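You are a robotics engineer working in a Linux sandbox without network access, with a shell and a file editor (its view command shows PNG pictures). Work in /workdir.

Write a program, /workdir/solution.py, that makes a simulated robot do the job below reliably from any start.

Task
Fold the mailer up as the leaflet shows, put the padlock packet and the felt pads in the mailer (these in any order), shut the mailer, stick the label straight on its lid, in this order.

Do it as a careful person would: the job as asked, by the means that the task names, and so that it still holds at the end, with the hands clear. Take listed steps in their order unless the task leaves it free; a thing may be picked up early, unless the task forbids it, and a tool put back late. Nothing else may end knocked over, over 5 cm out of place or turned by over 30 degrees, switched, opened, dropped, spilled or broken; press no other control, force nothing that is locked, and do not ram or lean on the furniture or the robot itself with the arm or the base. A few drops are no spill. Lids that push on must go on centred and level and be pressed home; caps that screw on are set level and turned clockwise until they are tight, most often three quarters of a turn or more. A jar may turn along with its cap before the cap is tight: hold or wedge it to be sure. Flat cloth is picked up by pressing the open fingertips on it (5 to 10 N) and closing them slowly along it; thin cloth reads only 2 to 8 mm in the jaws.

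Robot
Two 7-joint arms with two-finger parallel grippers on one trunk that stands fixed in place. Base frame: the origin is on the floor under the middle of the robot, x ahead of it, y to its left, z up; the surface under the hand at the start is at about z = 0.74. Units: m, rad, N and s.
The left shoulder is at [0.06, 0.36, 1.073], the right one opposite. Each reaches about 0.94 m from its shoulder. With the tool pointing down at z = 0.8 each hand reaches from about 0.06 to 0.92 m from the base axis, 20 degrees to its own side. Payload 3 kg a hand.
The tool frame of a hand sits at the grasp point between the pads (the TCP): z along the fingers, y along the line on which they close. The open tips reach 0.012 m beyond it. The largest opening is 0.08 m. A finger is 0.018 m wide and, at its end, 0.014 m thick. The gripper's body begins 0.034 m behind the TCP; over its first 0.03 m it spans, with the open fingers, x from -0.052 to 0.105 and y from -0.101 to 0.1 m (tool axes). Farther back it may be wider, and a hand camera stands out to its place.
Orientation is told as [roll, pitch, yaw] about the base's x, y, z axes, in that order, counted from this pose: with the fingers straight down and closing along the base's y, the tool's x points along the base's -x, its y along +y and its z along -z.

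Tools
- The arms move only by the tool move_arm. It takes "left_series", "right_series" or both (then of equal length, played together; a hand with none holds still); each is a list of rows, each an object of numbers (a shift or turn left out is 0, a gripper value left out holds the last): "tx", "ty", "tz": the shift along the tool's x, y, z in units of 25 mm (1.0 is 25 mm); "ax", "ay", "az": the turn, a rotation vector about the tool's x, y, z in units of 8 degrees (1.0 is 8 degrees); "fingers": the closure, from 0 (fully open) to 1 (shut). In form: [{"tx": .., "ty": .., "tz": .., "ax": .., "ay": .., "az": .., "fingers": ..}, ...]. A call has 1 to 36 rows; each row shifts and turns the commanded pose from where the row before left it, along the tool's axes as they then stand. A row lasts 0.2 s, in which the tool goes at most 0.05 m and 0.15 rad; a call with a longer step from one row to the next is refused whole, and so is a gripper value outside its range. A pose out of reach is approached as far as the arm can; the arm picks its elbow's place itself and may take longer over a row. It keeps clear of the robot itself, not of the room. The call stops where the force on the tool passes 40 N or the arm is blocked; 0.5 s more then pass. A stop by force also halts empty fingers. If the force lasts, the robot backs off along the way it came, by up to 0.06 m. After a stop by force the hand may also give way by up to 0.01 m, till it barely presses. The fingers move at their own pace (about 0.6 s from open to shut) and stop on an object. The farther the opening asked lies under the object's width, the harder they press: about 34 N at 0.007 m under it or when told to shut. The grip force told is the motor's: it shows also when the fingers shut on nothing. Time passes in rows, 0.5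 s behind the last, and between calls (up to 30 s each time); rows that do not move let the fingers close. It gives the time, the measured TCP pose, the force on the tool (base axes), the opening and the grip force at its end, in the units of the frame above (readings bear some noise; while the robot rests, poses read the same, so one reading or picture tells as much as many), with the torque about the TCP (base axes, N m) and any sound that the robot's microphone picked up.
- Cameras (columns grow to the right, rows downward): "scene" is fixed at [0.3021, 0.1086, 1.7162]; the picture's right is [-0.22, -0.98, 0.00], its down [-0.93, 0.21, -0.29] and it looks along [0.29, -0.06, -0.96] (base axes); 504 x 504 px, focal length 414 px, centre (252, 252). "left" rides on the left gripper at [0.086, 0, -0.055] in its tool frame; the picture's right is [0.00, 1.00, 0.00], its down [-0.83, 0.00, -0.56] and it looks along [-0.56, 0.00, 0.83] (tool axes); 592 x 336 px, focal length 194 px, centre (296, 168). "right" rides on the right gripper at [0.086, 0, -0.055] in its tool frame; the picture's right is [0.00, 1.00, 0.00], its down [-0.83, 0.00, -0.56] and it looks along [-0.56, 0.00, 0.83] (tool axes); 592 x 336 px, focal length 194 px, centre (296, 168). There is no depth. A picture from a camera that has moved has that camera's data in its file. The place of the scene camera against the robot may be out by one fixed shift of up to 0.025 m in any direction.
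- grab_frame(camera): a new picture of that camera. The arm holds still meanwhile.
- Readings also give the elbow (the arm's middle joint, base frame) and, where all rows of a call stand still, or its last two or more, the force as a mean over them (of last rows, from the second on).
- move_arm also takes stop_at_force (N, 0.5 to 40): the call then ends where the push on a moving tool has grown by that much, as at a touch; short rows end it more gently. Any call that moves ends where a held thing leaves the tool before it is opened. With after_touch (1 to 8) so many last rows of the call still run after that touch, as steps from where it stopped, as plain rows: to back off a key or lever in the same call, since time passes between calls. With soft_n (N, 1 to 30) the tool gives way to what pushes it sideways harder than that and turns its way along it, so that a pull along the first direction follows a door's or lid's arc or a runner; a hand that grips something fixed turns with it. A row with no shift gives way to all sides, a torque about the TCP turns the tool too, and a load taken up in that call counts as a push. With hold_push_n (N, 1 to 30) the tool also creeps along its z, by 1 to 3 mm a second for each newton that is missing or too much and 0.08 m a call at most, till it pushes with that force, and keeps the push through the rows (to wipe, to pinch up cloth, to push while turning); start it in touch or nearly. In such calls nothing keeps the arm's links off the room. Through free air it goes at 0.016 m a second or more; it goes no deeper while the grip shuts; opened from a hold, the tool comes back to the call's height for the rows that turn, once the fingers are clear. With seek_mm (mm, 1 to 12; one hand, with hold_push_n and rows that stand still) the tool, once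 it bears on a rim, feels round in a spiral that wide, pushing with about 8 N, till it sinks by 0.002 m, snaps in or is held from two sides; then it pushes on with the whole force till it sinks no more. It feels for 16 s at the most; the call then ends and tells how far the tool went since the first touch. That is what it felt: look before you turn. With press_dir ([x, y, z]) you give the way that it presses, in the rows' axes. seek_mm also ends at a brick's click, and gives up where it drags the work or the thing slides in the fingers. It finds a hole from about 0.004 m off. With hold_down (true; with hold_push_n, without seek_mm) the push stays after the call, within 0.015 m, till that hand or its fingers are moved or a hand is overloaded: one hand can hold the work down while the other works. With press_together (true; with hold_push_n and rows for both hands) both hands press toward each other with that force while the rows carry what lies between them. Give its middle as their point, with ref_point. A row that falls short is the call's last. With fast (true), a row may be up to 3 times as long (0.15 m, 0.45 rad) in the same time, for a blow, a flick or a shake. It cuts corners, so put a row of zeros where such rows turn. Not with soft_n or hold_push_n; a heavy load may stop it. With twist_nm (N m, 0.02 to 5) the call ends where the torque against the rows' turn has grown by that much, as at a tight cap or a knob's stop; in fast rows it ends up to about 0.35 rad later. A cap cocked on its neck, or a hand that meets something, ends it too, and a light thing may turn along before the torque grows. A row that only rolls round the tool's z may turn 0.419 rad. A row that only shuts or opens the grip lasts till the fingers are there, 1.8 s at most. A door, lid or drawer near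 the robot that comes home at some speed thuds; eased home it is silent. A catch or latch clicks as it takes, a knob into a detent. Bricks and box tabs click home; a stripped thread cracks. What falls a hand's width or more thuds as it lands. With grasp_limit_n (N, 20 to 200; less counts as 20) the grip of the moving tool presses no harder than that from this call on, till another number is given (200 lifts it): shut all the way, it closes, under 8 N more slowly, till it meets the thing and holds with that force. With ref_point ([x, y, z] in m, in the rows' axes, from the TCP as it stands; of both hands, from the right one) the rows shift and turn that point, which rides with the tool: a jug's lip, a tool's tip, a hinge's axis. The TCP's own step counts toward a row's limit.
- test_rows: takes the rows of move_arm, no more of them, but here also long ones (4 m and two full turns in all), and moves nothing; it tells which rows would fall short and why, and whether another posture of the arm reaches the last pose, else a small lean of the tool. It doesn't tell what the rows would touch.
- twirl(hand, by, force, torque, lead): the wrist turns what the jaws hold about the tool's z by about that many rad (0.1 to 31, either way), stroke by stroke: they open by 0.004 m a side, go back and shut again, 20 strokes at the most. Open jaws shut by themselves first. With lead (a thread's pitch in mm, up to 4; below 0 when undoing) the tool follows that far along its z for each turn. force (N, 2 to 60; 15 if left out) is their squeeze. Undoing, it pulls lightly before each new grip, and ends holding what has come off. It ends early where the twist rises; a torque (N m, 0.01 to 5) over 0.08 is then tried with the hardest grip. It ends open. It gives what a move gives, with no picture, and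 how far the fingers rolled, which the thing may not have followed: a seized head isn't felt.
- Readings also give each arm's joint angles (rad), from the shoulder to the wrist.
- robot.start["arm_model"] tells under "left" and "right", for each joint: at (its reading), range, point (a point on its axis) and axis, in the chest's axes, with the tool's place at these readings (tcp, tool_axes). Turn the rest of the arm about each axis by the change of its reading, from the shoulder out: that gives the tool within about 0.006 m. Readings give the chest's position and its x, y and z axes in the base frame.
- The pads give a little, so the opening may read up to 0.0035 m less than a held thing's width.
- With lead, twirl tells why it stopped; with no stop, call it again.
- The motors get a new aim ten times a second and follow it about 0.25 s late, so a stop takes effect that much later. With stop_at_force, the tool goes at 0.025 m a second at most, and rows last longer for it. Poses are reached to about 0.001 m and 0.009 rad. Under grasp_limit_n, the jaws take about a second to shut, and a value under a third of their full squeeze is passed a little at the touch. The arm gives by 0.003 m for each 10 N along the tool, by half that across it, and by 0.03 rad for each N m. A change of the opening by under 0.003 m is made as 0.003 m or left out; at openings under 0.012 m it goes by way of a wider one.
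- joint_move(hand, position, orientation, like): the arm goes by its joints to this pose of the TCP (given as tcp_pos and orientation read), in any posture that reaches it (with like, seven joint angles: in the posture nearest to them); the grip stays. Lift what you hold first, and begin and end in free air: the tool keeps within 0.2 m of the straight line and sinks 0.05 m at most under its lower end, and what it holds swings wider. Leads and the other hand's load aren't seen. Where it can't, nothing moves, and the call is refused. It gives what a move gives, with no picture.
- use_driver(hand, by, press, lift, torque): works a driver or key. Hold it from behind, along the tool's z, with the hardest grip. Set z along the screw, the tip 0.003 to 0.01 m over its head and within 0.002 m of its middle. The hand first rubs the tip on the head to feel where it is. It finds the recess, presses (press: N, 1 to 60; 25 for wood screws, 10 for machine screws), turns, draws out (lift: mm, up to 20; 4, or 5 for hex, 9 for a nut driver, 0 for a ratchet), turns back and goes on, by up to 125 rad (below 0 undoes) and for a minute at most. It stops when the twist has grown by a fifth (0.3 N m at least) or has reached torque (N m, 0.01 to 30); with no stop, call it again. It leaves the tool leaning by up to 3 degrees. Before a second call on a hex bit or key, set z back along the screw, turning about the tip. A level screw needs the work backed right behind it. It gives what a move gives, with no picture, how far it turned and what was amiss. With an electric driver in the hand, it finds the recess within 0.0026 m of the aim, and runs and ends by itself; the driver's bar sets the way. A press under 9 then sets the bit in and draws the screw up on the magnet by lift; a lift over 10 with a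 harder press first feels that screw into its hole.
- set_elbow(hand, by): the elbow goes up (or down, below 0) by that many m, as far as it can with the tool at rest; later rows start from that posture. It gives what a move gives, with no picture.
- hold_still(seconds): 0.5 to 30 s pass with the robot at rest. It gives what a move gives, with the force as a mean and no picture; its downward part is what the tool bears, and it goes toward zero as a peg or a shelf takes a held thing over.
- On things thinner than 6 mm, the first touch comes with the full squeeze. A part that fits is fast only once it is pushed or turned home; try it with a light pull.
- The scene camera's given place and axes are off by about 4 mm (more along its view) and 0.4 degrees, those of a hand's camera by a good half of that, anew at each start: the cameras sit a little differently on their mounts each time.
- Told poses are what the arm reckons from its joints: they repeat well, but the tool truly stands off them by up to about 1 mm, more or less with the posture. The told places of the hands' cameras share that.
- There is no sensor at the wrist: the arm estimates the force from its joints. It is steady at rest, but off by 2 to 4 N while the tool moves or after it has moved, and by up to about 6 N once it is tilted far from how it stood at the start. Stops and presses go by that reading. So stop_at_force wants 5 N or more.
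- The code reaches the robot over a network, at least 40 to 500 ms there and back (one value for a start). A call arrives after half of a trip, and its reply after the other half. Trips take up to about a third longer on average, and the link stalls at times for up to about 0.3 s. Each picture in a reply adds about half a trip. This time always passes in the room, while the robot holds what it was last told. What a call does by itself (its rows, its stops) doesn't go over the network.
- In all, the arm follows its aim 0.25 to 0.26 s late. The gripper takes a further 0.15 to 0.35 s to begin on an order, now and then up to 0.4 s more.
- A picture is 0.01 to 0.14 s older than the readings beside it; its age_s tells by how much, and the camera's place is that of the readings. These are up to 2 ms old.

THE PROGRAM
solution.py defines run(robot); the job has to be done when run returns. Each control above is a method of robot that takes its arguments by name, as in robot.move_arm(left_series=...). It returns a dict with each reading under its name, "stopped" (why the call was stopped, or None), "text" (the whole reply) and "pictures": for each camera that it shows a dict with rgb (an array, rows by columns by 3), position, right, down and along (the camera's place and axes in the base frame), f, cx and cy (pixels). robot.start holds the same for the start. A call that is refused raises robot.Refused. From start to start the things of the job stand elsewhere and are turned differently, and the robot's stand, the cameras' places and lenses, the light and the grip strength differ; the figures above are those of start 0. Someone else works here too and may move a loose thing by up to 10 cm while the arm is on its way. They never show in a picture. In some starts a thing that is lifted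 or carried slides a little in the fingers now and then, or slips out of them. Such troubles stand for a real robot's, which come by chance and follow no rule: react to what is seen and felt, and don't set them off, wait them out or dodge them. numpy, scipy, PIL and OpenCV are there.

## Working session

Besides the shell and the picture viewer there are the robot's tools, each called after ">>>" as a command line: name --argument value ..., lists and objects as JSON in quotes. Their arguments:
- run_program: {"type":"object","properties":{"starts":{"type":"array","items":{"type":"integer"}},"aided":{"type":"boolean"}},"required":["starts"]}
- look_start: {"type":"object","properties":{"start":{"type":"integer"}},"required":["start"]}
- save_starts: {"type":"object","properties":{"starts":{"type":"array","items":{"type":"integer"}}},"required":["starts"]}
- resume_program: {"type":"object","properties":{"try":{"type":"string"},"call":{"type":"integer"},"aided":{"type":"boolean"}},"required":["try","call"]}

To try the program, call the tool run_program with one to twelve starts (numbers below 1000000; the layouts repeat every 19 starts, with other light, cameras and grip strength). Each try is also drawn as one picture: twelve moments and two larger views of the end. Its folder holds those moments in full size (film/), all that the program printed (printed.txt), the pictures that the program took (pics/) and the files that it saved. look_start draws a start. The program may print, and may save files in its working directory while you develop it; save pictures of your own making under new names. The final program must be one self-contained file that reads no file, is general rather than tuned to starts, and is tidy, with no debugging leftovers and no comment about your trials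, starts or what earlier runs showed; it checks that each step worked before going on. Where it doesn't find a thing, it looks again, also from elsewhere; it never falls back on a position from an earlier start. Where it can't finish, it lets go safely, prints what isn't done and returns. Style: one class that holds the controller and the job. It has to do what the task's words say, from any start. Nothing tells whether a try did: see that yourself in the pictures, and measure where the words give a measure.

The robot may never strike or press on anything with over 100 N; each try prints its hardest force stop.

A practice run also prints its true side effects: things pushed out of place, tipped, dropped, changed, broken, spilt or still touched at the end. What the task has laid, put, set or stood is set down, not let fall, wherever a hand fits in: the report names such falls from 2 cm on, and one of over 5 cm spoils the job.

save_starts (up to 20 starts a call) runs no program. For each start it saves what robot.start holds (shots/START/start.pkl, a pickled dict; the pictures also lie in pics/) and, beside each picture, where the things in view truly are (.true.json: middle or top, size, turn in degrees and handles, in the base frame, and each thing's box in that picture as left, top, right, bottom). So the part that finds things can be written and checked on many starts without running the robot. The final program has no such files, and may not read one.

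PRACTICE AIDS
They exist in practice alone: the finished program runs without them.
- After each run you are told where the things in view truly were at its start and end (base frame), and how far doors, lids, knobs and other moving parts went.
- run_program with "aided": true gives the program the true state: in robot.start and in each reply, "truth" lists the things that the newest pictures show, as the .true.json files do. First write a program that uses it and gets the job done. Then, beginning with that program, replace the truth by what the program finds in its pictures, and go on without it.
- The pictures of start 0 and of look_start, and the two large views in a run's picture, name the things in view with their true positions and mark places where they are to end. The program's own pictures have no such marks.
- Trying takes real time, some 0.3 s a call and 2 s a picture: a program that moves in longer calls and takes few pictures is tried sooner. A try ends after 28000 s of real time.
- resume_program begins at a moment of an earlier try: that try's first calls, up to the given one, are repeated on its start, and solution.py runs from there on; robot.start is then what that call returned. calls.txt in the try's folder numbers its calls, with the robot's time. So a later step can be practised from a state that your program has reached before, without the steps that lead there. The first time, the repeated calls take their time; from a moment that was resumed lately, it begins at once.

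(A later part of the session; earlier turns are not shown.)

```bash
cd /workdir && sed -n 520,1000p job.py
```

```text
                return
            self.both([shifted(corner, 8, 8, 110), shifted(corner, 8, 8, 8)])
            self.both([shifted(corner, 8, 8), corner], step=4.)
            self.move({side: [placed(corner, self.box + (goal - self.box) * k / 6, side) for k in range(1, 7)] for side in HAND},
                      step=8.)
            self.box = goal
            self.both([shifted(corner, 4, 4, 6), shifted(corner, 4, 4, 110)])
        raise Trouble('the blank does not come to the edge of the table')

    def crease_walls(self):
        """Bend the creases of front and back wall so far that a finger fits under the front wall and under the lid."""
        self.move({LEFT: self.on_box(LEFT, [pose_at((220, 0, 230), 10)]), RIGHT: self.on_box(RIGHT, [pose_at((70, 50, 150), 90, 10)])})
        self.press(RIGHT, (42, 28), 90, 28)
        place = self.box
        if self.look(LEFT) < 8:
            self.box = (place + self.box) / 2
            self.work(LEFT, self.TO_FRONT)
            self.bend_front_crease()
            self.lift(RIGHT, 30)
            self.press(RIGHT, (45, 95), 90, 28, hover=6.)
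            self.bend_back_crease()
            self.expect({'base': 27., 'front wall': 38., 'back wall': 27.})
            self.work(LEFT, [pose_at((80, -105, 170), 80, -15)])
        self.lift(RIGHT, 40)
        self.move({LEFT: self.on_box(LEFT, [pose_at((170, -20, 240), 30), ABOVE_CORNER]),
                   RIGHT: self.on_box(RIGHT, [pose_at((70, 130, 150), 90, 20), ABOVE_CORNER])})
        self.look(LEFT, RIGHT, unsure=[name for name in ('base', 'back wall') if name in self.folds])
        return self.folds.get('back wall', 0) > 17

    def fold_walls(self):
        for _ in range(3):
            self.slide_to_edge()
            if self.crease_walls():
                break
        else:
            raise Trouble('the walls do not come off the table')
        for _ in range(3):
            self.swing(LEFT, (260, 60, 260, 0, -10, 0), ELBOW_UP)
            self.swing(RIGHT, (90, 0, SAFE, -90, 0, 0), ELBOW_IN)
            self.tip_onto_base()
            self.expect({'base': 0.}, loose=False)
            place = self.box
            if self.look(LEFT) < 10:
                self.box = (place + self.box) / 2
                self.fold_back_wall()
            self.lift(RIGHT, 30)
            self.work(RIGHT, [pose_at((20, -40, 120), -90, 10), pose_at((150, 0, SAFE), -90)])
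            self.swing(RIGHT, (170, 70, SAFE, 90, 0, 0))
            self.swing(LEFT, (250, 20, SAFE, 10, 0, 0))
            self.look(LEFT, RIGHT, unsure=['back wall'])
            if self.folds['back wall'] > 66:
                break
        else:
            raise Trouble('the back wall does not stand')
        for _ in range(4):
            self.hold_outer_wall()
            self.work(LEFT, self.TO_FRONT)
            self.fold_front_wall()
            self.move({LEFT: self.on_box(LEFT, [pose_at((90, -90, 150), 60, -10), pose_at((180, -20, 220), 20), pose_at((250, 20, 250), 10)]),
                       RIGHT: self.on_box(RIGHT, [pose_at((180, 35, 130), 90), pose_at((170, 70, 260), 90)])})
            self.look(LEFT, RIGHT)
            if self.folds['front wall'] > 85:
                return
        raise Trouble('the front wall does not stand')

    def drag_clear(self, side, wish, needs):
        rows = np.arange(max(410, self.edge + 90), max(460, self.edge + 130), 10)
        self.drag(side, self.free_place((wish, 460), rows, needs))

    def fold_sides(self):
        self.work(LEFT, [pose_at((130, -50, 190), 0)])
        self.pinch_front_wall(LEFT)
        self.drag_clear(LEFT, 50, {LEFT: [(232, -60, 60)], RIGHT: [(232, -90, 60), (145, 60, 130)]})
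        for side in (LEFT, RIGHT):
            self.swing(-side, (170, -40, 200, 0, 10, 0))
            if side == RIGHT:
                self.look(LEFT, RIGHT)
            self.pinch_front_wall(-side)
            if side == LEFT:
                self.release(side)
                self.work(side, [pose_at((220, -20, SAFE), 0, 0)])
            else:
                self.drag_clear(LEFT, -50, {LEFT: [(105, -60, 60)], RIGHT: [(305, -140, 150), (200, 150, 230)]})
            self.swing(side, (250, 0, 200, -30, 0, 0))
            self.look(side, held=True)
            self.fold_ears(side)
            self.raise_side_wall(side)
            if side == LEFT:
                self.release(RIGHT)
                self.both([ASIDE])
                self.look(LEFT, RIGHT)
                self.pinch_flap(RIGHT)
                self.stand_lid(RIGHT, -12.)
                self.look(LEFT)
            if not self.roll_inner_wall(side):
                raise Trouble('the side wall does not lock')
            self.expect({f'{HAND[side]} {part}': 90. for part in ('front ear', 'back ear', 'outer wall', 'wall top', 'inner wall')}
                        | {'front wall': 90., 'back wall': 90.}, loose=False)
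            self.work(side, [pose_at((150, -20, 200), -90)])
            if side == LEFT:
                self.release(RIGHT, OPEN)
                self.work(RIGHT, [ASIDE])
        self.swing(RIGHT, (370, 450, SAFE, 0, 0, 0), place=(0, 0, 0))
        self.drag_clear(LEFT, 0, {LEFT: [(235, -140, 190)], RIGHT: [(230, -30, 30), (141, -60, 130)]})
        self.release(LEFT)

    @staticmethod
    def on_wall(end, angle, radius, pitch):
        """Shut fingertips against the outside of the front (-1) or back (1) wall."""
        return pose_at((45, end * (59 + radius * cos(angle) + 1.5 * sin(angle)), 1.5 + radius * sin(angle) - 1.5 * cos(angle)),
                       90, end * pitch, spot=(-9 * end, 0, TIP))

    def bend_front_crease(self):
        def arc(angle):
            return self.on_wall(-1, angle, np.interp(angle, [-9, 10, 40], [57, 55, 50]), np.interp(angle, [-9, 30], [20, 30]))
        start = arc(-9)
        outside = self.on_wall(-1, -9, 70, 13)
        self.work(LEFT, [(shifted(outside, w=70), SHUT), outside, start]
                  + [arc(a) for a in range(-5, 81, 5)], wait=2.)
        self.work(LEFT, [arc(a) for a in range(70, 29, -10)] + [shifted(arc(30), v=-10)])

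    def bend_back_crease(self):
        """With the back wall held down, raise the base by the front wall."""
        def arc(angle):
            radius = np.interp(angle, [8, 25], [160, 146])
            return pose_at((40, 59 - radius * cos(angle), 1.5 + radius * sin(angle)), 90,
                           -np.interp(angle, [8, 40], [30, 42]), spot=(9, 0, TIP))
        self.work(LEFT, [arc(a) for a in range(8, 45, 4)])
        self.work(LEFT, [arc(a) for a in range(50, 81, 6)], wait=3.)
        self.work(LEFT, [arc(a) for a in range(74, 43, -10)] + [shifted(arc(44), v=-35)])

    def tip_onto_base(self):
        def arc(angle):
            return pose_at((10, 59 - 99 * cos(angle), 3 + 99 * sin(angle)), -90, np.interp(angle, [5, 30], [18, 0]), spot=(9, 0, TIP))
        self.work(RIGHT, [(shifted(arc(45), w=80), OPEN), arc(45)])
        self.work(RIGHT, [arc(a) for a in range(40, 4, -5)], step=6.)
        self.press(RIGHT, (10, -40), -90, 18, hover=6.)

    def fold_back_wall(self):
        """Lift the lid by the tuck flap's side, slide down behind it and press the back wall over."""
        def hook(angle, radius=205.):
            azimuth = np.interp(angle, [40, 90], [0, 90])
            out = 1.5 + 14 * sin(angle) * cos(azimuth)
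            point = (np.interp(radius, [78, 205], [45, 72]), 59 + radius * cos(angle) + out * sin(angle),
                     1.5 + radius * sin(angle) - out * cos(angle))
            pose = pose_at(point, azimuth, np.interp(angle, [40, 90], [28, 42]), spot=(-9, 0, TIP))
            return swung(pose, point, (0, 1, 0), np.interp(angle, [70, 90], [0, 12]) * (radius > 130))

        def arc(angle):
            return self.on_wall(1, angle, 78, np.interp(angle, [90, 150], [45, 32]))
        first = self.folds['back wall'] + 0.7 * self.folds.get('lid', 0) - 11
        start = hook(first)
        self.work(LEFT, [(shifted(start, u=70, w=130), SHUT), shifted(start, u=45, w=10)])
        self.expect({'lid': self.folds.get('lid', 0.)})
        if self.push(LEFT, [hook(a) for a in np.linspace(first, 90, 15)] + [hook(90, radius) for radius in range(180, 79, -25)]
                     + [arc(a) for a in (*range(90, 131, 5), *range(133, 146, 3))], wait=5.):
            self.work(LEFT, [arc(a) for a in range(140, 79, -10)] + [shifted(arc(80), v=70, w=10), shifted(arc(80), u=150, v=70, w=50)])
            self.expect({'back wall': 75., 'lid': -13., 'left back ear': -10., 'right back ear': -10.})
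        else:
            self.expect({'back wall': 50.})
        self.work(LEFT, [pose_at((290, 170, SAFE), 45, 10)])

    def hold_outer_wall(self):
        hold = pose_at((163, 15, 1.8), 90, 15, spot=(9, 0, TIP))
        self.work(RIGHT, [(shifted(hold, u=20, v=20, w=110), OPEN), shifted(hold, u=15, w=30), shifted(hold, w=6)])
        self.work(RIGHT, [shifted(hold, w=-6.5)], step=3.)

    def fold_front_wall(self):
        def arc(angle):
            return shifted(self.on_wall(-1, angle, np.interp(angle, [100, 140], [52, 57]), 30), u=-8)
        first = int(min(self.folds['front wall'] - 8, 70))
        self.work(LEFT, [(shifted(arc(first), v=-25, w=50), SHUT), shifted(arc(first), v=-25)])
        if self.push(LEFT, [arc(a) for a in (*range(first, 130, 4), *range(131, 165, 3))], wait=6.):
            self.work(LEFT, [arc(a) for a in range(150, 69, -10)] + [shifted(arc(70), v=-15, w=40)])
            self.expect({'front wall': 90., 'left front ear': -20., 'right front ear': -20.})
        else:
            self.expect({'front wall': 70.})
        self.lift(RIGHT, 40)

    # ---- sides

    def pinch_front_wall(self, side):
        self.work(side, [(shifted(HOLD, u=25, w=60), 50), shifted(HOLD, u=12, w=30), HOLD, (HOLD, SHUT)], wait=1.)
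        self.work(side, [shifted(HOLD, w=-1.5)])
        self.expect({'front wall': 90.})

    @staticmethod
    def on_ear(end, angle):
        """The back of the inner open finger against the outside of the front (-1) or back (1) ear."""
        along, out = np.array([cos(angle), -end * sin(angle)]), np.array([sin(angle), end * cos(angle)])
        middle = (95, 59 * end) + 38 * along + (9 * abs(out[1]) + 8.5 * abs(out[0]) + 1.5) * out
        return pose_at((*middle, 36), -90, 15 * end, spot=(0, 48.5, TIP))

    def fold_ears(self, side):
        def fork(angle):
            point = (95 + 43 * cos(angle) + 2 * sin(angle), 59 - 43 * sin(angle) + 2 * cos(angle), 34)
            return pose_at(point, -np.interp(angle, [0, 90], [0, 65]), np.interp(angle, [10, 70], [24, 10]),
                           spot=(0, -25, TIP))
        start = shifted(fork(-20), v=28)
        self.work(side, [(shifted(start, u=70, w=90), 50), shifted(start, u=35, w=15), start])
        self.work(side, [fork(a) for a in range(-20, 101, 15)], wait=2.)
        self.work(side, [fork(75), shifted(fork(55), u=10, v=-10, w=45)])
        start = self.on_ear(1, 35)
        self.work(side, [(shifted(start, u=25, v=-25, w=40), OPEN), shifted(start, u=25, v=-15), start])
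        self.work(side, [self.on_ear(1, a) for a in range(60, 166, 15)], wait=4.)
        self.work(side, [self.on_ear(1, a) for a in range(140, 79, -20)])
        start = self.on_ear(-1, -50)
        self.work(side, [shifted(self.on_ear(1, 80), v=-20, w=45), shifted(start, w=45), start])
        self.work(side, [self.on_ear(-1, a) for a in range(-40, 156, 15)], wait=4.)
        self.work(side, [self.on_ear(-1, a) for a in range(140, 79, -20)] + [shifted(self.on_ear(-1, 80), u=10, w=50)])
        self.expect({f'{HAND[side]} front ear': 87., f'{HAND[side]} back ear': 87.})

    def raise_side_wall(self, side):
        def tilted(angle):
            return swung(shifted(hold, w=1.5), placed(pose_at((160, 0, 0), 0), self.box, holder)[:3],
                         (-sin(self.box[2]), cos(self.box[2]), 0), holder * angle)

        def arc(angle):
            return pose_at((98 + 118 * cos(angle) + 1.5 * sin(angle), -35, 1.5 + 118 * sin(angle) - 1.5 * cos(angle)),
                           0, np.interp(angle, [20, 60, 90], [25, 30, 25]), spot=(-9, 0, TIP))

        def over(angle):
            return pose_at((93 - 45 * sin(angle) + 1.5 * cos(angle), -35, 66 + 45 * cos(angle) + 1.5 * sin(angle)),
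                           0, np.interp(angle, [0, 60], [25, 10]), spot=(-9, 0, TIP))
        holder, hold = -side, self.aim[-side]
        self.move({holder: [tilted(a) for a in (3, 6, 9.5)],
                   side: self.on_box(side, [pose_at((230, -35, 130), -45, 10), (pose_at((270, -35, 110), 0, 25), SHUT)])})
        self.work(side, [shifted(arc(18), u=40), arc(18), arc(27)])
        self.move({holder: [tilted(a) for a in (6, 3, 0)] + [hold],
                   side: self.on_box(side, [arc(a) for a in (32, 37, 42, 47)])})
        self.work(side, [arc(a) for a in range(55, 91, 7)] + [over(a) for a in range(10, 101, 10)], wait=3.)
        self.work(side, [over(a) for a in range(80, 19, -20)] + [shifted(over(20), u=50, w=20)])
        self.expect({f'{HAND[side]} {part}': angle for part, angle in (('outer wall', 48.), ('wall top', 28.), ('inner wall', 38.))})

    def roll_inner_wall(self, side):
        def fingers(inner, height, opening, roll=0.):
            return pose_at((inner, -8, height), -90, 0, roll, spot=(0, opening / 2, TIP)), opening
        self.work(side, [fingers(175, 135, OPEN), fingers(150, 100, OPEN)])
        self.work(side, [fingers(110, 100, OPEN), fingers(80, 92, OPEN), fingers(58, 78, OPEN)], step=10.)
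        self.work(side, [fingers(48, 64, OPEN), fingers(46, 55, 70), fingers(48, 45, 56), fingers(52, 35, 50),
                         fingers(60, 26, 42)], step=5.)
        for opening in (10.2, 9.4, 11., 8.6):
            self.work(side, [fingers(75, 26, 28, 6), fingers(90.5, 26, opening, 6)], step=5., wait=0.8)
            self.work(side, [fingers(90.5, 10.5, opening, 6)], step=2.5)
            clicked = 'click' in self.reply['text']
            self.work(side, [fingers(84, 12, 24, 6)], step=5., wait=0.4)
            if clicked:
                break
            self.work(side, [fingers(80, 26, 28, 6)], step=5.)
        self.work(side, [fingers(80, 30, 30), fingers(80, 90, 30)])
        return clicked

    # ---- packets

    def find_packet(self, name):
        """Look for a packet over the board, then over the mailer and between the two."""
        board = self.around[LEFT].mean(axis=0)
        for spot in (board, self.box[:2], (board + self.box[:2]) / 2 - (0, 80), board + (60, 60)):
            self.swing(LEFT, (-spot[0], spot[1] - 30, SAFE, -90, -10, 0), ELBOW_UP, (0, 0, 0))
            place, off = find_thing(self.picture(LEFT), name, 10, spot, 250)
            if off < 20:
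                return place
        raise Trouble(f'the {name} cannot be found')

    def pick_packet(self, name):
        """Take a packet across its width, by its upper half; tells whether it is held."""
        width, _, height = SIZES[name]
        place = self.find_packet(name)
        for _ in range(3):
            over = pose_at((*place[:2], 115), (place[2] + 120) % 180 - 210)
            self.move({LEFT: [(shifted(over, w=max(0, self.aim[LEFT][2] - 140)), OPEN), over]})
            seen, off = find_thing(self.picture(LEFT), name, 14, place, 150)
            if off > 20:
                return False
            place, moved = seen, np.linalg.norm(seen[:2] - place[:2])
            if moved < 15:
                break
        over = pose_at((*place[:2], 115), over[3] + (place[2] - over[3]) % 180 - 90)
        self.move({LEFT: [(over, width + 24), shifted(over, w=-62)]})
        self.feel(LEFT, 45)
        grip = shifted(self.aim[LEFT], w=height - 12)
        self.move({LEFT: [grip, grip, (grip, SHUT)]}, wait=1.2)
        held = abs(self.gap(LEFT) - width) < 6
        self.move({LEFT: [(grip, SHUT if held else OPEN)] * 4 + [shifted(grip, w=10), over]}, step=20.)
        return held

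    def lay_packet(self, name, across):
        """Carry the packet round the lid and set it down in the mailer; tells whether it lies there."""
        width, _, height = SIZES[name]
        if relative_pose(self.aim[LEFT], self.box)[1] > 0:
            self.move({LEFT: [np.r_[min(self.aim[LEFT][0], self.box[0] - 255), self.box[1] - 10, self.aim[LEFT][2:]]]}, step=25.)
        self.move({LEFT: [placed(pose_at((-140, -20, 115), -90), self.box), placed(pose_at((across, -10, 115), -90), self.box)]}, step=25.)
        self.look(LEFT, RIGHT)
        hand = self.aim[LEFT]
        place, off = find_thing(self.picture(LEFT), name, hand[2] - height, hand, 80)
        if abs(self.gap(LEFT) - width) > 6:
            self.move({LEFT: [(hand, OPEN)]})
            return False
        slid = relative_pose(np.r_[place[:2], hand[2:]], self.box)[1] - relative_pose(hand, self.box)[1] if off < 20 else 0
        over = placed(pose_at((across, 1 - np.clip(slid, -12, 12), 115), -90), self.box)
        self.move({LEFT: [over, shifted(over, w=-55)]}, step=20.)
        self.feel(LEFT, 26)
        down = self.aim[LEFT]
        self.move({LEFT: [(down, width + 8)] * 5 + [over]}, step=20.)
        self.move({LEFT: [(shifted(over, v=-15, w=30), OPEN)]}, wait=0.6)
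        place, off = find_thing(self.picture(LEFT), name, 3, self.box, 150)
        return off < 25 and np.all(abs(relative_pose(np.r_[place[:2], hand[2:]], self.box)[:2] - (across, 0)) < (20, 14))

    def pack(self):
        self.swing(RIGHT, shifted(ASIDE, u=30))
        for name, across in (('padlock packet', 33), ('felt pads', -35)):
            if not any(self.pick_packet(name) and self.lay_packet(name, across) for _ in range(4)):
                raise Trouble(f'the {name} is not in the mailer')

    # ---- lid

    @staticmethod
    def on_flap(wall, lid, flap):
        """A grip on the end of the tuck flap, for given folds."""
        tool, shift = panel_frames((0, 0, 0), {'back wall': wall, 'lid': lid, 'tuck flap': flap})['tuck flap']
        lean = turn((1, 0, 0), wall - 90 + lid + flap) @ turn((0, 1, 0), 15)
        return np.r_[tool @ (45, 275, 1.5) + shift, Rotation.from_matrix(lean).as_euler('ZYX', degrees=True)]

    def pinch_flap(self, side):
        wall, lid = self.folds['back wall'], self.folds['lid']
        grip = self.on_flap(wall, lid, 0)
        grip = swung(grip, grip[:3], (1, 0, 0), max(0, 70 - wall - lid))
        self.work(side, [(shifted(grip, u=90, w=50), OPEN), shifted(grip, *(-45 * axes(grip)[:, 2])), grip, (grip, SHUT)], wait=1.)

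    def stand_lid(self, side, lid):
        """With the flap held, bring the back wall upright and the lid to an angle, and press the mailer on the table."""
        now = np.array([self.folds['back wall'], self.folds['lid'], 0])
        now[2] = max(0, 70 - now[0] - now[1]) / 2
        goal = np.array([90.5, lid, 8])
        self.work(side, [self.on_flap(*(now + (goal - now) * k / 6)) for k in range(1, 7)] + [shifted(self.on_flap(*goal), w=-2.5)], step=8.)
        self.expect({'lid': lid, 'tuck flap': 8.})
        self.folds['back wall'] = 90.

    def close_mailer(self):
        for side in (RIGHT, LEFT):
            for hand in HAND:
                self.swing(hand, ASIDE)
            self.look(LEFT, RIGHT)
            self.pinch_flap(-side)
            self.stand_lid(-side, -28.)
            self.look(side)
            self.fold_wing(side, -28.)
            self.expect({f'{HAND[side]} lid wing': 88.})
            if side == RIGHT:
                self.stand_lid(LEFT, -15.)
                self.release(LEFT, OPEN)
        self.work(LEFT, [ASIDE])
        self.look(LEFT)
        self.press_side_wall(LEFT)
        self.fold_tuck_flap(RIGHT, -28.)
        self.swing(RIGHT, (130, 20, SAFE + 20, -90, -10, 0), ELBOW_IN)
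        self.shut_lid(RIGHT)
        self.expect({'lid': 90., 'tuck flap': 90., 'left lid wing': 90., 'right lid wing': 90.}, loose=False)
        self.lift(LEFT, 130)
        self.work(LEFT, [ASIDE])
        self.swing(RIGHT, ASIDE)
        self.look(LEFT, RIGHT)

    def fold_wing(self, side, lid):
        def arc(angle):
            along, out = np.array([cos(angle), sin(angle)]), np.array([sin(angle), -cos(angle)])
            u, depth = (87.2, 0) + 42 * along + (9 * abs(out[1]) + 8.5 * abs(out[0]) + 1.5) * out
            point = (u, 59 - 70 * sin(lid) - depth * cos(lid), 64.4 + 70 * cos(lid) - depth * sin(lid))
            return pose_at(point, -90, 0, -10, spot=(0, 48.5, TIP))
        start = arc(-12)
        self.work(side, [(shifted(start, u=45, v=-40, w=60), OPEN), shifted(start, u=35), start])
        self.work(side, [arc(a) for a in range(5, 156, 15)], wait=4.)
        self.work(side, [arc(a) for a in range(140, 79, -20)] + [shifted(arc(80), u=50, w=30)])

    def press_side_wall(self, side):
        touch = pose_at((100, 0, 65.5), 0, 42, spot=(0, 0, TIP))
        self.work(side, [(shifted(touch, u=70, w=70), 60), shifted(touch, u=15, w=20), shifted(touch, w=4)])
        self.work(side, [shifted(touch, w=-3.5)], step=2.)

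    def fold_tuck_flap(self, side, lid):
        self.work(side, [self.on_flap(90, lid + (-40 - lid) * a / 96, a) for a in range(8, 97, 8)], wait=3.)
        self.work(side, [self.on_flap(90, -40 + (96 - a) / 4, a) for a in range(86, 55, -10)])
        self.release(side)

    def shut_lid(self, side):
        def push(lid, flap, pitch):
            tool, shift = panel_frames((0, 0, 0), {'back wall': 90, 'lid': lid, 'tuck flap': flap})['tuck flap']
            return pose_at(tool @ (10, 268, 0) + shift, -90, pitch, spot=(-9, 0, TIP))
        start = push(-45, 55, -20)
        self.work(side, [(shifted(start, u=70, v=-60, w=80), SHUT), shifted(start, v=15, w=60), shifted(start, v=15)])
        self.work(side, [push(lid, np.interp(lid, [0, 50], [58, 78]), np.interp(lid, [-30, 10, 50], [-20, 0, 20]))
                         for lid in range(-40, 51, 5)])
        self.work(side, [push(53, 88, 26), push(55, 100, 32), push(56, 110, 35)], step=5.)
        self.work(side, [push(60, 110, 35), push(65, 109, 35), push(70, 106, 35), push(74, 103, 35)], step=5.)
        self.work(side, [shifted(push(74, 103, 35), v=-12, w=4), pose_at((10, -75, 150), -90, 10)])
        top = pose_at((10, -40, 66), -90, 0, spot=(0, 0, TIP))
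        self.work(side, [(shifted(top, w=70), 60), shifted(top, w=40)])
        self.work(side, [shifted(top, w=-5)], step=4., wait=2.)
        self.lift(side, 150)

    # ---- label

    @staticmethod
    def on_label(v, w, opening=SHUT):
        """The tip of the lower finger's face at a point, the hand pointing forward and 50 degrees down."""
        return pose_at((0, v, w), 0, 0, 40, spot=(0, opening / 2, TIP)), opening

    def find_label(self):
        spot = self.around[RIGHT].mean(axis=0) - (0, 40)
        for attempt in range(4):
            self.swing(RIGHT, (spot[0], spot[1] + 10, SAFE - 70 + 40 * attempt, -90, -20, 0), ELBOW_UP, (0, 0, 0))
            place, off = find_thing(self.picture(RIGHT), 'label', 75, spot, 150)
            if off < 8:
                return place
        raise Trouble('the label cannot be found')

    def pick_label(self):
        """Bend the overhanging end up with the lower finger, pinch it and peel the label off."""
        place = self.find_label()

        def go(*steps, **options):
            self.move({RIGHT: [(placed(pose, place), opening) for pose, opening in (self.on_label(*step) for step in steps)]}, **options)
        self.swing(RIGHT, self.on_label(0, SAFE - 15, 28)[0], WRIST_OVER, place)
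        go((-60, 110, 28), (-55, 63.5, 28))
        go((-33, 63.5, 28), *[(-31, 71, 20)] * 2, *[(-28, 79, 12)] * 2, (-23.5, 86, SHUT), step=4., wait=1.)
        go((8, 140), (22, 165), step=5.)

    def lay_label(self):
        """Touch the far end down, lay the label on the lid and peel the finger off while the other hand holds it."""
        def hinge(angle, back=0., opening=SHUT):
            pose, _ = self.on_label(42.5 - 56.3 * cos(angle) - 13 * sin(40) - back, LID + 56.3 * sin(angle) + 13 * cos(40), opening)
            return shifted(pose, u=LABEL), opening
        self.work(RIGHT, [shifted(hinge(54)[0], w=40)], step=25.)
        self.look(LEFT)
        self.work(RIGHT, [shifted(hinge(54)[0], w=10)])
        self.work(RIGHT, [hinge(a) for a in (54, 46, 38, 30, 22, 14, 8, 2)], step=4.)
        hold = pose_at((-LABEL, 24, LID - 1), 80, 50, spot=(9, 0, TIP))
        self.work(LEFT, [(pose_at((190, 120, 190), 70, 30), SHUT), shifted(hold, u=30, v=70, w=35), shifted(hold, v=15, w=10)])
        self.work(LEFT, [shifted(hold, w=3), shifted(hold, w=-4)], step=3.)
        self.work(RIGHT, [hinge(2, 0, opening) for opening in (5, 10, 10, 10)] + [hinge(3, 30, 10)], step=3.)
        self.work(RIGHT, [shifted(hinge(3, 60)[0], w=50)])
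        self.work(LEFT, [shifted(hold, w=5), shifted(hold, v=40, w=40), pose_at((190, 120, 190), 70, 30), ASIDE])

    def smooth_label(self):
        for v in (-28, 0, 28):
            touch = pose_at((LABEL, v, LID), -90, spot=(0, 0, TIP))
            self.work(RIGHT, [(shifted(touch, w=30), 22), shifted(touch, w=4)])
            self.work(RIGHT, [shifted(touch, w=-4)], step=3., wait=0.6)
            self.work(RIGHT, [shifted(touch, w=30)])

    def stick_label(self):
        self.pick_label()
        self.lay_label()
        self.swing(RIGHT, (LABEL + 40, -20, 200, -90, 0, 0))
        self.look(LEFT, RIGHT)
        self.smooth_label()
        self.work(RIGHT, [pose_at((LABEL, 0, 200), -90)])
```

```bash
cd /workdir && cat dev.py solution.py logs && ls runs | tail -8
```

```text
"""development harness: truth, logging, clearances, resume"""
import sys,pickle,os,json,itertools
sys.path.insert(0,'/workdir')
import numpy as np, cv2
from PIL import Image
import job
from job import *
SHORT={'front wall':'FW','back wall':'BW','lid':'LID','tuck flap':'TF','base':'base'}
for S,s_ in (('left','l'),('right','r')):
    for a,b in (('front ear','FE'),('back ear','BE'),('outer wall','OW'),('wall top','WT'),('inner wall','IW'),('lid wing','WG')): SHORT[S+' '+a]=s_+b
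def boxpts(x,y,z,d=5):
    g=[np.linspace(a,b,max(2,int(abs(b-a)/d)+1)) for a,b in (x,y,z)]
    P=np.array(list(itertools.product(*g)))
    return P[np.any([(P[:,i]==g[i][0])|(P[:,i]==g[i][-1]) for i in range(3)],0)]
def cyl(r,z):
    return np.array([(r*cos(a),r*sin(a),zz) for a in range(0,360,10) for zz in np.arange(z[0],z[1]+1,8)])
FIX={'body':np.r_[boxpts((-21,21),(-100,100),(-50,-34)),boxpts((-29,29),(-100,100),(-100,-55))],'block':boxpts((-52,-28),(-18,18),(-83,-45)),
     'stalk':boxpts((30,75),(-10,10),(-78,-62)),'cam':boxpts((75,112),(-21,21),(-80,-47)),'link7':cyl(46,(-230,-105))}
def hand_parts(pose,gap):
    F=np.array([(x,gap/2+t*np.interp(z,[-34,-23,5,12.4],[24,24,14,13.5]),z) for x in (-9,-3,3,9) for t in (0,.5,1) for z in np.linspace(-34,12.4,17)])
    R=axes(pose)
    return {k:P@R.T+pose[:3] for k,P in {**FIX,'f+':F,'f-':F*[1,-1,1]}.items()}
def poly_dist(P,poly):
    poly=np.array(poly,float); a=poly; b=np.roll(poly,-1,0); e=b-a
    t=np.clip(((P[:,None,:2]-a)*e).sum(2)/(e*e).sum(1),0,1)
    d=np.linalg.norm(P[:,None,:2]-a-t[...,None]*e,axis=2).min(1)
    cr=e[:,0]*(P[:,None,1]-a[:,1])-e[:,1]*(P[:,None,0]-a[:,0])
    d[(cr>=0).all(1)|(cr<=0).all(1)]=0
    return np.hypot(d,np.maximum(abs(P[:,2]-1.5)-1.5,0))
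def clearance(pose,gap,frames,lim=4):
    out=[]
    for k,P in hand_parts(pose,gap).items():
        if P[:,2].min()<lim: out.append('%s/table %.0f'%(k,P[:,2].min()))
        for n,(R,t) in frames.items():
            d=poly_dist((P-t)@R,PANELS[n][3]).min()
            if d<lim: out.append('%s/%s %.0f'%(k,SHORT[n],d))
    return out
def hands_apart(a,ga,b,gb):
    from scipy.spatial import cKDTree
    A=hand_parts(a,ga);B=hand_parts(b,gb); T={k:cKDTree(P) for k,P in B.items()}
    return min((T[kb].query(P)[0].min(),ka,kb) for ka,P in A.items() for kb in B)
def arm_points(model,chest,q):
    """joint origins and axes in the bench frame"""
    R=np.eye(3);t=np.zeros(3);out=[]
    for P,A,at,qq in zip(model['point'],model['axis'],model['at'],q):
        p=R@P+t; a=R@A; out.append((TO_BENCH@(p+chest-TABLE)*1000,TO_BENCH@a))
        Q=turn(a/np.linalg.norm(a),np.degrees(qq-at)); R=Q@R; t=Q@(t-p)+p
    return out
def arm_spheres(model,chest,q,pose,gap):
    J=arm_points(model,chest,q); S=[]
    def cap(n,a,b,r): S.extend((n,*(a+(b-a)*t),r) for t in np.linspace(0,1,8))
    el,a4=J[3]; wr,a6=J[5]; a5=J[4][1]*np.sign(J[4][1]@(wr-el)); z=axes(pose)[:,2]
    cap('elbow',el-60*a4,el+60*a4,60); cap('upper',J[1][0],J[2][0],60); cap('fore',wr-330*a5,wr-200*a5,58)
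    cap('plate',wr-200*a5-50*a6,wr-85*a6,38); cap('l6',wr-80*a6,wr+20*a6,50); cap('l7',pose[:3]-125*z,pose[:3]-270*z,46)
    for k,P in hand_parts(pose,gap).items():
        if k!='link7': S.extend((k,*p,0) for p in P[::7])
    return [x[0] for x in S],np.array([x[1:] for x in S])
def arms_apart(A,B):
    D=np.linalg.norm(A[1][:,None,:3]-B[1][None,:,:3],axis=2)-A[1][:,None,3]-B[1][None,:,3]
    # margin to the controller's guard
    ka,kb=[np.array([{'body':0,'block':1,'cam':1,'stalk':1,'f+':1,'f-':1,'l7':2,'l6':3}.get(n,4) for n in X[0]]) for X in (A,B)]
    D=D-np.array([[0,0,40,58,50],[0,0,25,35,30],[40,25,20,20,20],[58,35,20,10,10],[50,30,20,10,10]])[ka][:,kb]
    i,j=np.unravel_index(D.argmin(),D.shape); return D.min(),A[0][i],B[0][j]
def relative(pose,place):
    c,s=cos(place[2]),sin(place[2]); d=pose[:2]-place[:2]
    return np.r_[c*d[0]+s*d[1],-s*d[0]+c*d[1],pose[2],pose[3]-place[2],pose[4:]]
def bench(p): return TO_BENCH@(np.array(p)-TABLE)*1000
class Tap:
    def __init__(s,robot,dev): s.qf=open('calls.pkl','wb'); pickle.dump(('start',{},{a:b for a,b in robot.start.items() if a not in ('pictures','truth')}),s.qf); s.r=robot; s.d=dev; s.start=robot.start; s.Refused=robot.Refused
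    def __getattr__(s,k):
        def call(**kw):
            rep=getattr(s.r,k)(**kw); s.d.calls+=1; s.d.note(rep)
            pickle.dump((k,kw,{a:b for a,b in rep.items() if a not in ('pictures','truth')}),s.qf); s.qf.flush(); return rep
        return call
def where():
    f=sys._getframe(1)
    while f.f_code.co_name in ('report','play','move','work','both','where','push','lift','go','feel','swing','release'): f=f.f_back
    return '%s:%d'%(f.f_code.co_name[:12],f.f_lineno)
def traced(cls,*names):
    for n in names:
        def wrap(s,*a,_f=getattr(Packer,n),_n=n,**k):
            r=_f(s,*a,**k); s.mark(_n+(' -> %s'%r if r is not None else '')+' '+s.status()); return r
        setattr(cls,n,wrap)
class Dev(Packer):
    KEEP=None
    def __init__(s,robot,resume=None,edge=None):
        s.f=open('log.txt','w'); s.ff=open('full.txt','w'); s.T={}; s.calls=0; s.npic=0; s.fresh=set(); s.quiet=False; s.model=robot.start.get('arm_model')
        super().__init__(Tap(robot,s))
        if resume:
            d=pickle.load(open('/workdir/runs/%s/state_%d.pkl'%resume,'rb')); s.__dict__.update(d); s.npic=0; s.told=d.get('told',dict(s.aim))
        s.note(robot.start)
    def mark(s,name):
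        pickle.dump({k:v for k,v in s.__dict__.items() if k not in ('f','ff','robot','reply','quiet')},open('state_%d.pkl'%s.calls,'wb'))
        s.log('== %s: call %d, t=%.0f'%(name,s.calls,s.reply['time']))
    def log(s,*a,hush=False):
        print(*a,file=s.ff,flush=True)
        if not hush: print(*a,file=s.f,flush=True)
    def note(s,rep):
        t=rep.get('truth')
        if t is not None:
            t=t.get('things',[]) if isinstance(t,dict) else t
            s.fresh={x['name'] for x in t}
            for x in t: s.T[x['name']]=x
    def true_place(s,name='mailer'):
        m=s.T[name]; yaw=m['yaw']+90
        if name=='mailer':
            for n,sg in (('front wall',-1),('back wall',1)):
                if 'mailer '+n in s.fresh and 'mailer' not in s.fresh: pass
        return np.r_[bench(m['centre'])[:2],(yaw+180)%360-180]
    def true_folds(s): return {k[7:]:x['now'] for k,x in s.T.items() if 'now' in x and k[7:] in PANELS}
    def true_frames(s):
        fr=panel_frames(s.true_place(),s.true_folds())
        return fr
    def status(s):
        if 'mailer' not in s.T: return ''
        o=' '.join('%s%s=%.0f'%('' if 'mailer '+k in s.fresh else '~',SHORT[k],a) for k,a in s.true_folds().items() if abs(a)>1.5)
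        m=s.T['mailer']; ref=s.box if s.box is not None else np.zeros(3)
        r=relative(np.r_[bench(m['centre']),s.true_place()[2],0,0],ref)
        for n in getattr(s,'things',()):
            t=s.T.get(n)
            if t: o+=' %s%s[%.0f %.0f %.0f|%.0f t%s]'%('' if n in s.fresh else '~',n[:3],*relative(np.r_[bench(t['centre']),(t['yaw']+(90 if 'label' in n else 0)),0,0],ref)[:4],t['tilt'])
        return o+' %sbox[%.0f %.0f %.0f|%.0f] t%s'%('' if 'mailer' in s.fresh else '~',*r[:4],m['tilt'])
    def play(s,goals,step,options):
        n=super().play(goals,step,options); s.report(list(goals[0]),n==len(goals) and 'out of reach' not in s.reply['text']); return n
    def report(s,paths,ok):
        hush=s.quiet and ok and max(np.linalg.norm(s.force(h)) for h in HAND)<32
        t='%d %5.1f %s'%(s.calls,s.reply['time'],where())
        ref=s.box if s.box is not None else np.zeros(3)
        for h in paths:
            m=s.measured(h); e=m-s.told[h]
            t+=' %s[%.0f %.0f %.0f]'%(HAND[h][0].upper(),*relative(m,ref)[:3])
            if abs(e).max()>1.5: t+=' e[%.0f %.0f %.0f|%.0f]'%(*e[:3],abs(e[3:]).max())
            if np.linalg.norm(s.force(h))>4: t+=' F[%.0f %.0f %.0f]'%tuple(s.force(h))
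            if 0.5<s.gap(h)<78.5: t+=' g%.1f'%s.gap(h)+('/%.0fN'%s.reply[HAND[h]+'_grip_force'] if s.reply[HAND[h]+'_grip_force']>2 else '')
            if 'mailer' in s.T and s.T['mailer']['tilt']<3:
                c=clearance(m,s.gap(h),s.true_frames(),2.5)
                if c: t+=' {'+', '.join(c)+'}'
        d=arms_apart(*[arm_spheres(s.model[HAND[h]],np.array(s.reply['chest position']),s.reply[HAND[h]+'_joint angles'],s.measured(h),s.gap(h)) for h in HAND])
        if d[0]<8: t+=' ARMS %.0f %s/%s'%d
        for h in paths:
            q=np.array(s.reply[HAND[h]+'_joint angles']); r=np.array(s.model[HAND[h]]['range']); m=np.minimum(q-r[:,0],r[:,1]-q)
            if m.min()<0.15: t+=' LIM %s q%d=%.2f'%(HAND[h][0],m.argmin()+1,q[m.argmin()])
        if s.reply['stopped']: t+=' STOP '+str(s.reply['stopped'])[11:80]
        for l in s.reply['text'].split('\n'):
            k=l.split(':')[0]
            if not (k.startswith(('left_','right_','chest','time','stop')) or 'joints allow' in k): t+=' | '+l.replace('approached as far as the arm can','')[:130]
        st=s.status()
        if st!=getattr(s,'laststatus',None): t+='\n        '+st
        s.laststatus=st; s.log(t,hush=hush); return ok
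    def picture(s,side):
        p=remounted(s.snap(HAND[side],'L%d'%sys._getframe(2).f_lineno,False),s.mount[side]); return {**p,'side':side,'card':card_evidence(p,s.edge)}
    def look(s,*a,**k):
        m=super().look(*a,**k); s.log('   look@%d moved %.0f share %.2f box'%(sys._getframe(1).f_lineno,m,s.share),s.box.round(0),'err',(s.box-s.true_place()).round(1),' '.join('%s:%.0f'%(SHORT[n],s.folds[n]) for n in sorted(s.loose) if 'ear' not in n),'|',s.status()); s.laststatus=s.status(); return m
    def swing(s,side,*a,**k):
        super().swing(side,*a,**k)
        if not s.quiet or s.reply['stopped']: s.log('   swing',HAND[side],np.round(s.reply[HAND[side]+'_joint angles'],1),s.reply['stopped'] or '')
    def snap(s,cam='scene',tag='',say=True):
        s.npic+=1; p=s.robot.grab_frame(camera=cam)['pictures'][cam]; n='p%02d_%s_%s'%(s.npic,cam,tag)
        pickle.dump({**p,'truth':dict(s.T),'fresh':s.fresh,'edge':s.edge,'mount':s.mount,'box':s.box,'folds':dict(s.folds),'loose':set(s.loose),'hands':{h:(s.measured(h),s.gap(h)) for h in HAND}},open(n+'.pkl','wb')); Image.fromarray(np.array(p['rgb'],np.uint8)).save(n+'.png')
        st=s.status()
        if say: s.log('   (%s) %s'%(tag,st)); s.laststatus=st
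        return p
    def tab(s,side=RIGHT):
        f=s.true_folds(); n=HAND[side]; a,b,c=[f[n+' '+k] for k in ('outer wall','wall top','inner wall')]
        p=np.array([98.3,1.5])
        for L,t in ((62.9,a),(6.9,a+b),(63.9,a+b+c)): p=p+L*np.array([cos(t),sin(t)])
        s.log('      TAB OW %.1f WT %.1f IW %.1f -> u %.1f w %.1f  FE %.1f BE %.1f FW %.1f BW %.1f %s'%(a,b,c,*p,f[n+' front ear'],f[n+' back ear'],f['front wall'],f['back wall'],''.join('~' for k in ('outer wall','wall top','inner wall') if 'mailer '+n+' '+k not in s.fresh)))

traced(Dev,'slide_to_edge','crease_walls','fold_back_wall','fold_front_wall','fold_walls','pinch_front_wall','fold_ears','raise_side_wall','pinch_flap','stand_lid','roll_inner_wall','fold_sides','pick_packet','lay_packet','pack','fold_wing','fold_tuck_flap','shut_lid','close_mailer','pick_label','lay_label','smooth_label')
def guarded(c,f):
    import traceback
    try: f()
    except BaseException as e:
        c.log('EXC',repr(e),[(x.name,x.lineno) for x in traceback.extract_tb(e.__traceback__)][1:]); c.snap('scene','exc')
import sys; sys.path.insert(0,'/workdir')
from dev import *
def run(robot):
    c=Dev(robot); c.quiet=True
    def f():
        c.survey(); c.log('edge',c.edge)
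        c.fold_walls()
        c.fold_sides()
        c.things=('padlock packet','felt pads')
        c.pack()
        c.things=()
        c.close_mailer()
        c.things=('address label',)
        c.stick_label()
        c.snap()
    guarded(c,f)
#!/bin/bash
# logs of the newest run call
N=$(ls /workdir/runs | tail -1 | cut -c1-3); for R in /workdir/runs/${1:-$N}_*; do echo "#### $R"; cut -c1-${2:-260} $R/log.txt; done
039_start12
039_start8
039_start9
040_start0
041_start0
042_start0
042_start12
042_start8
```

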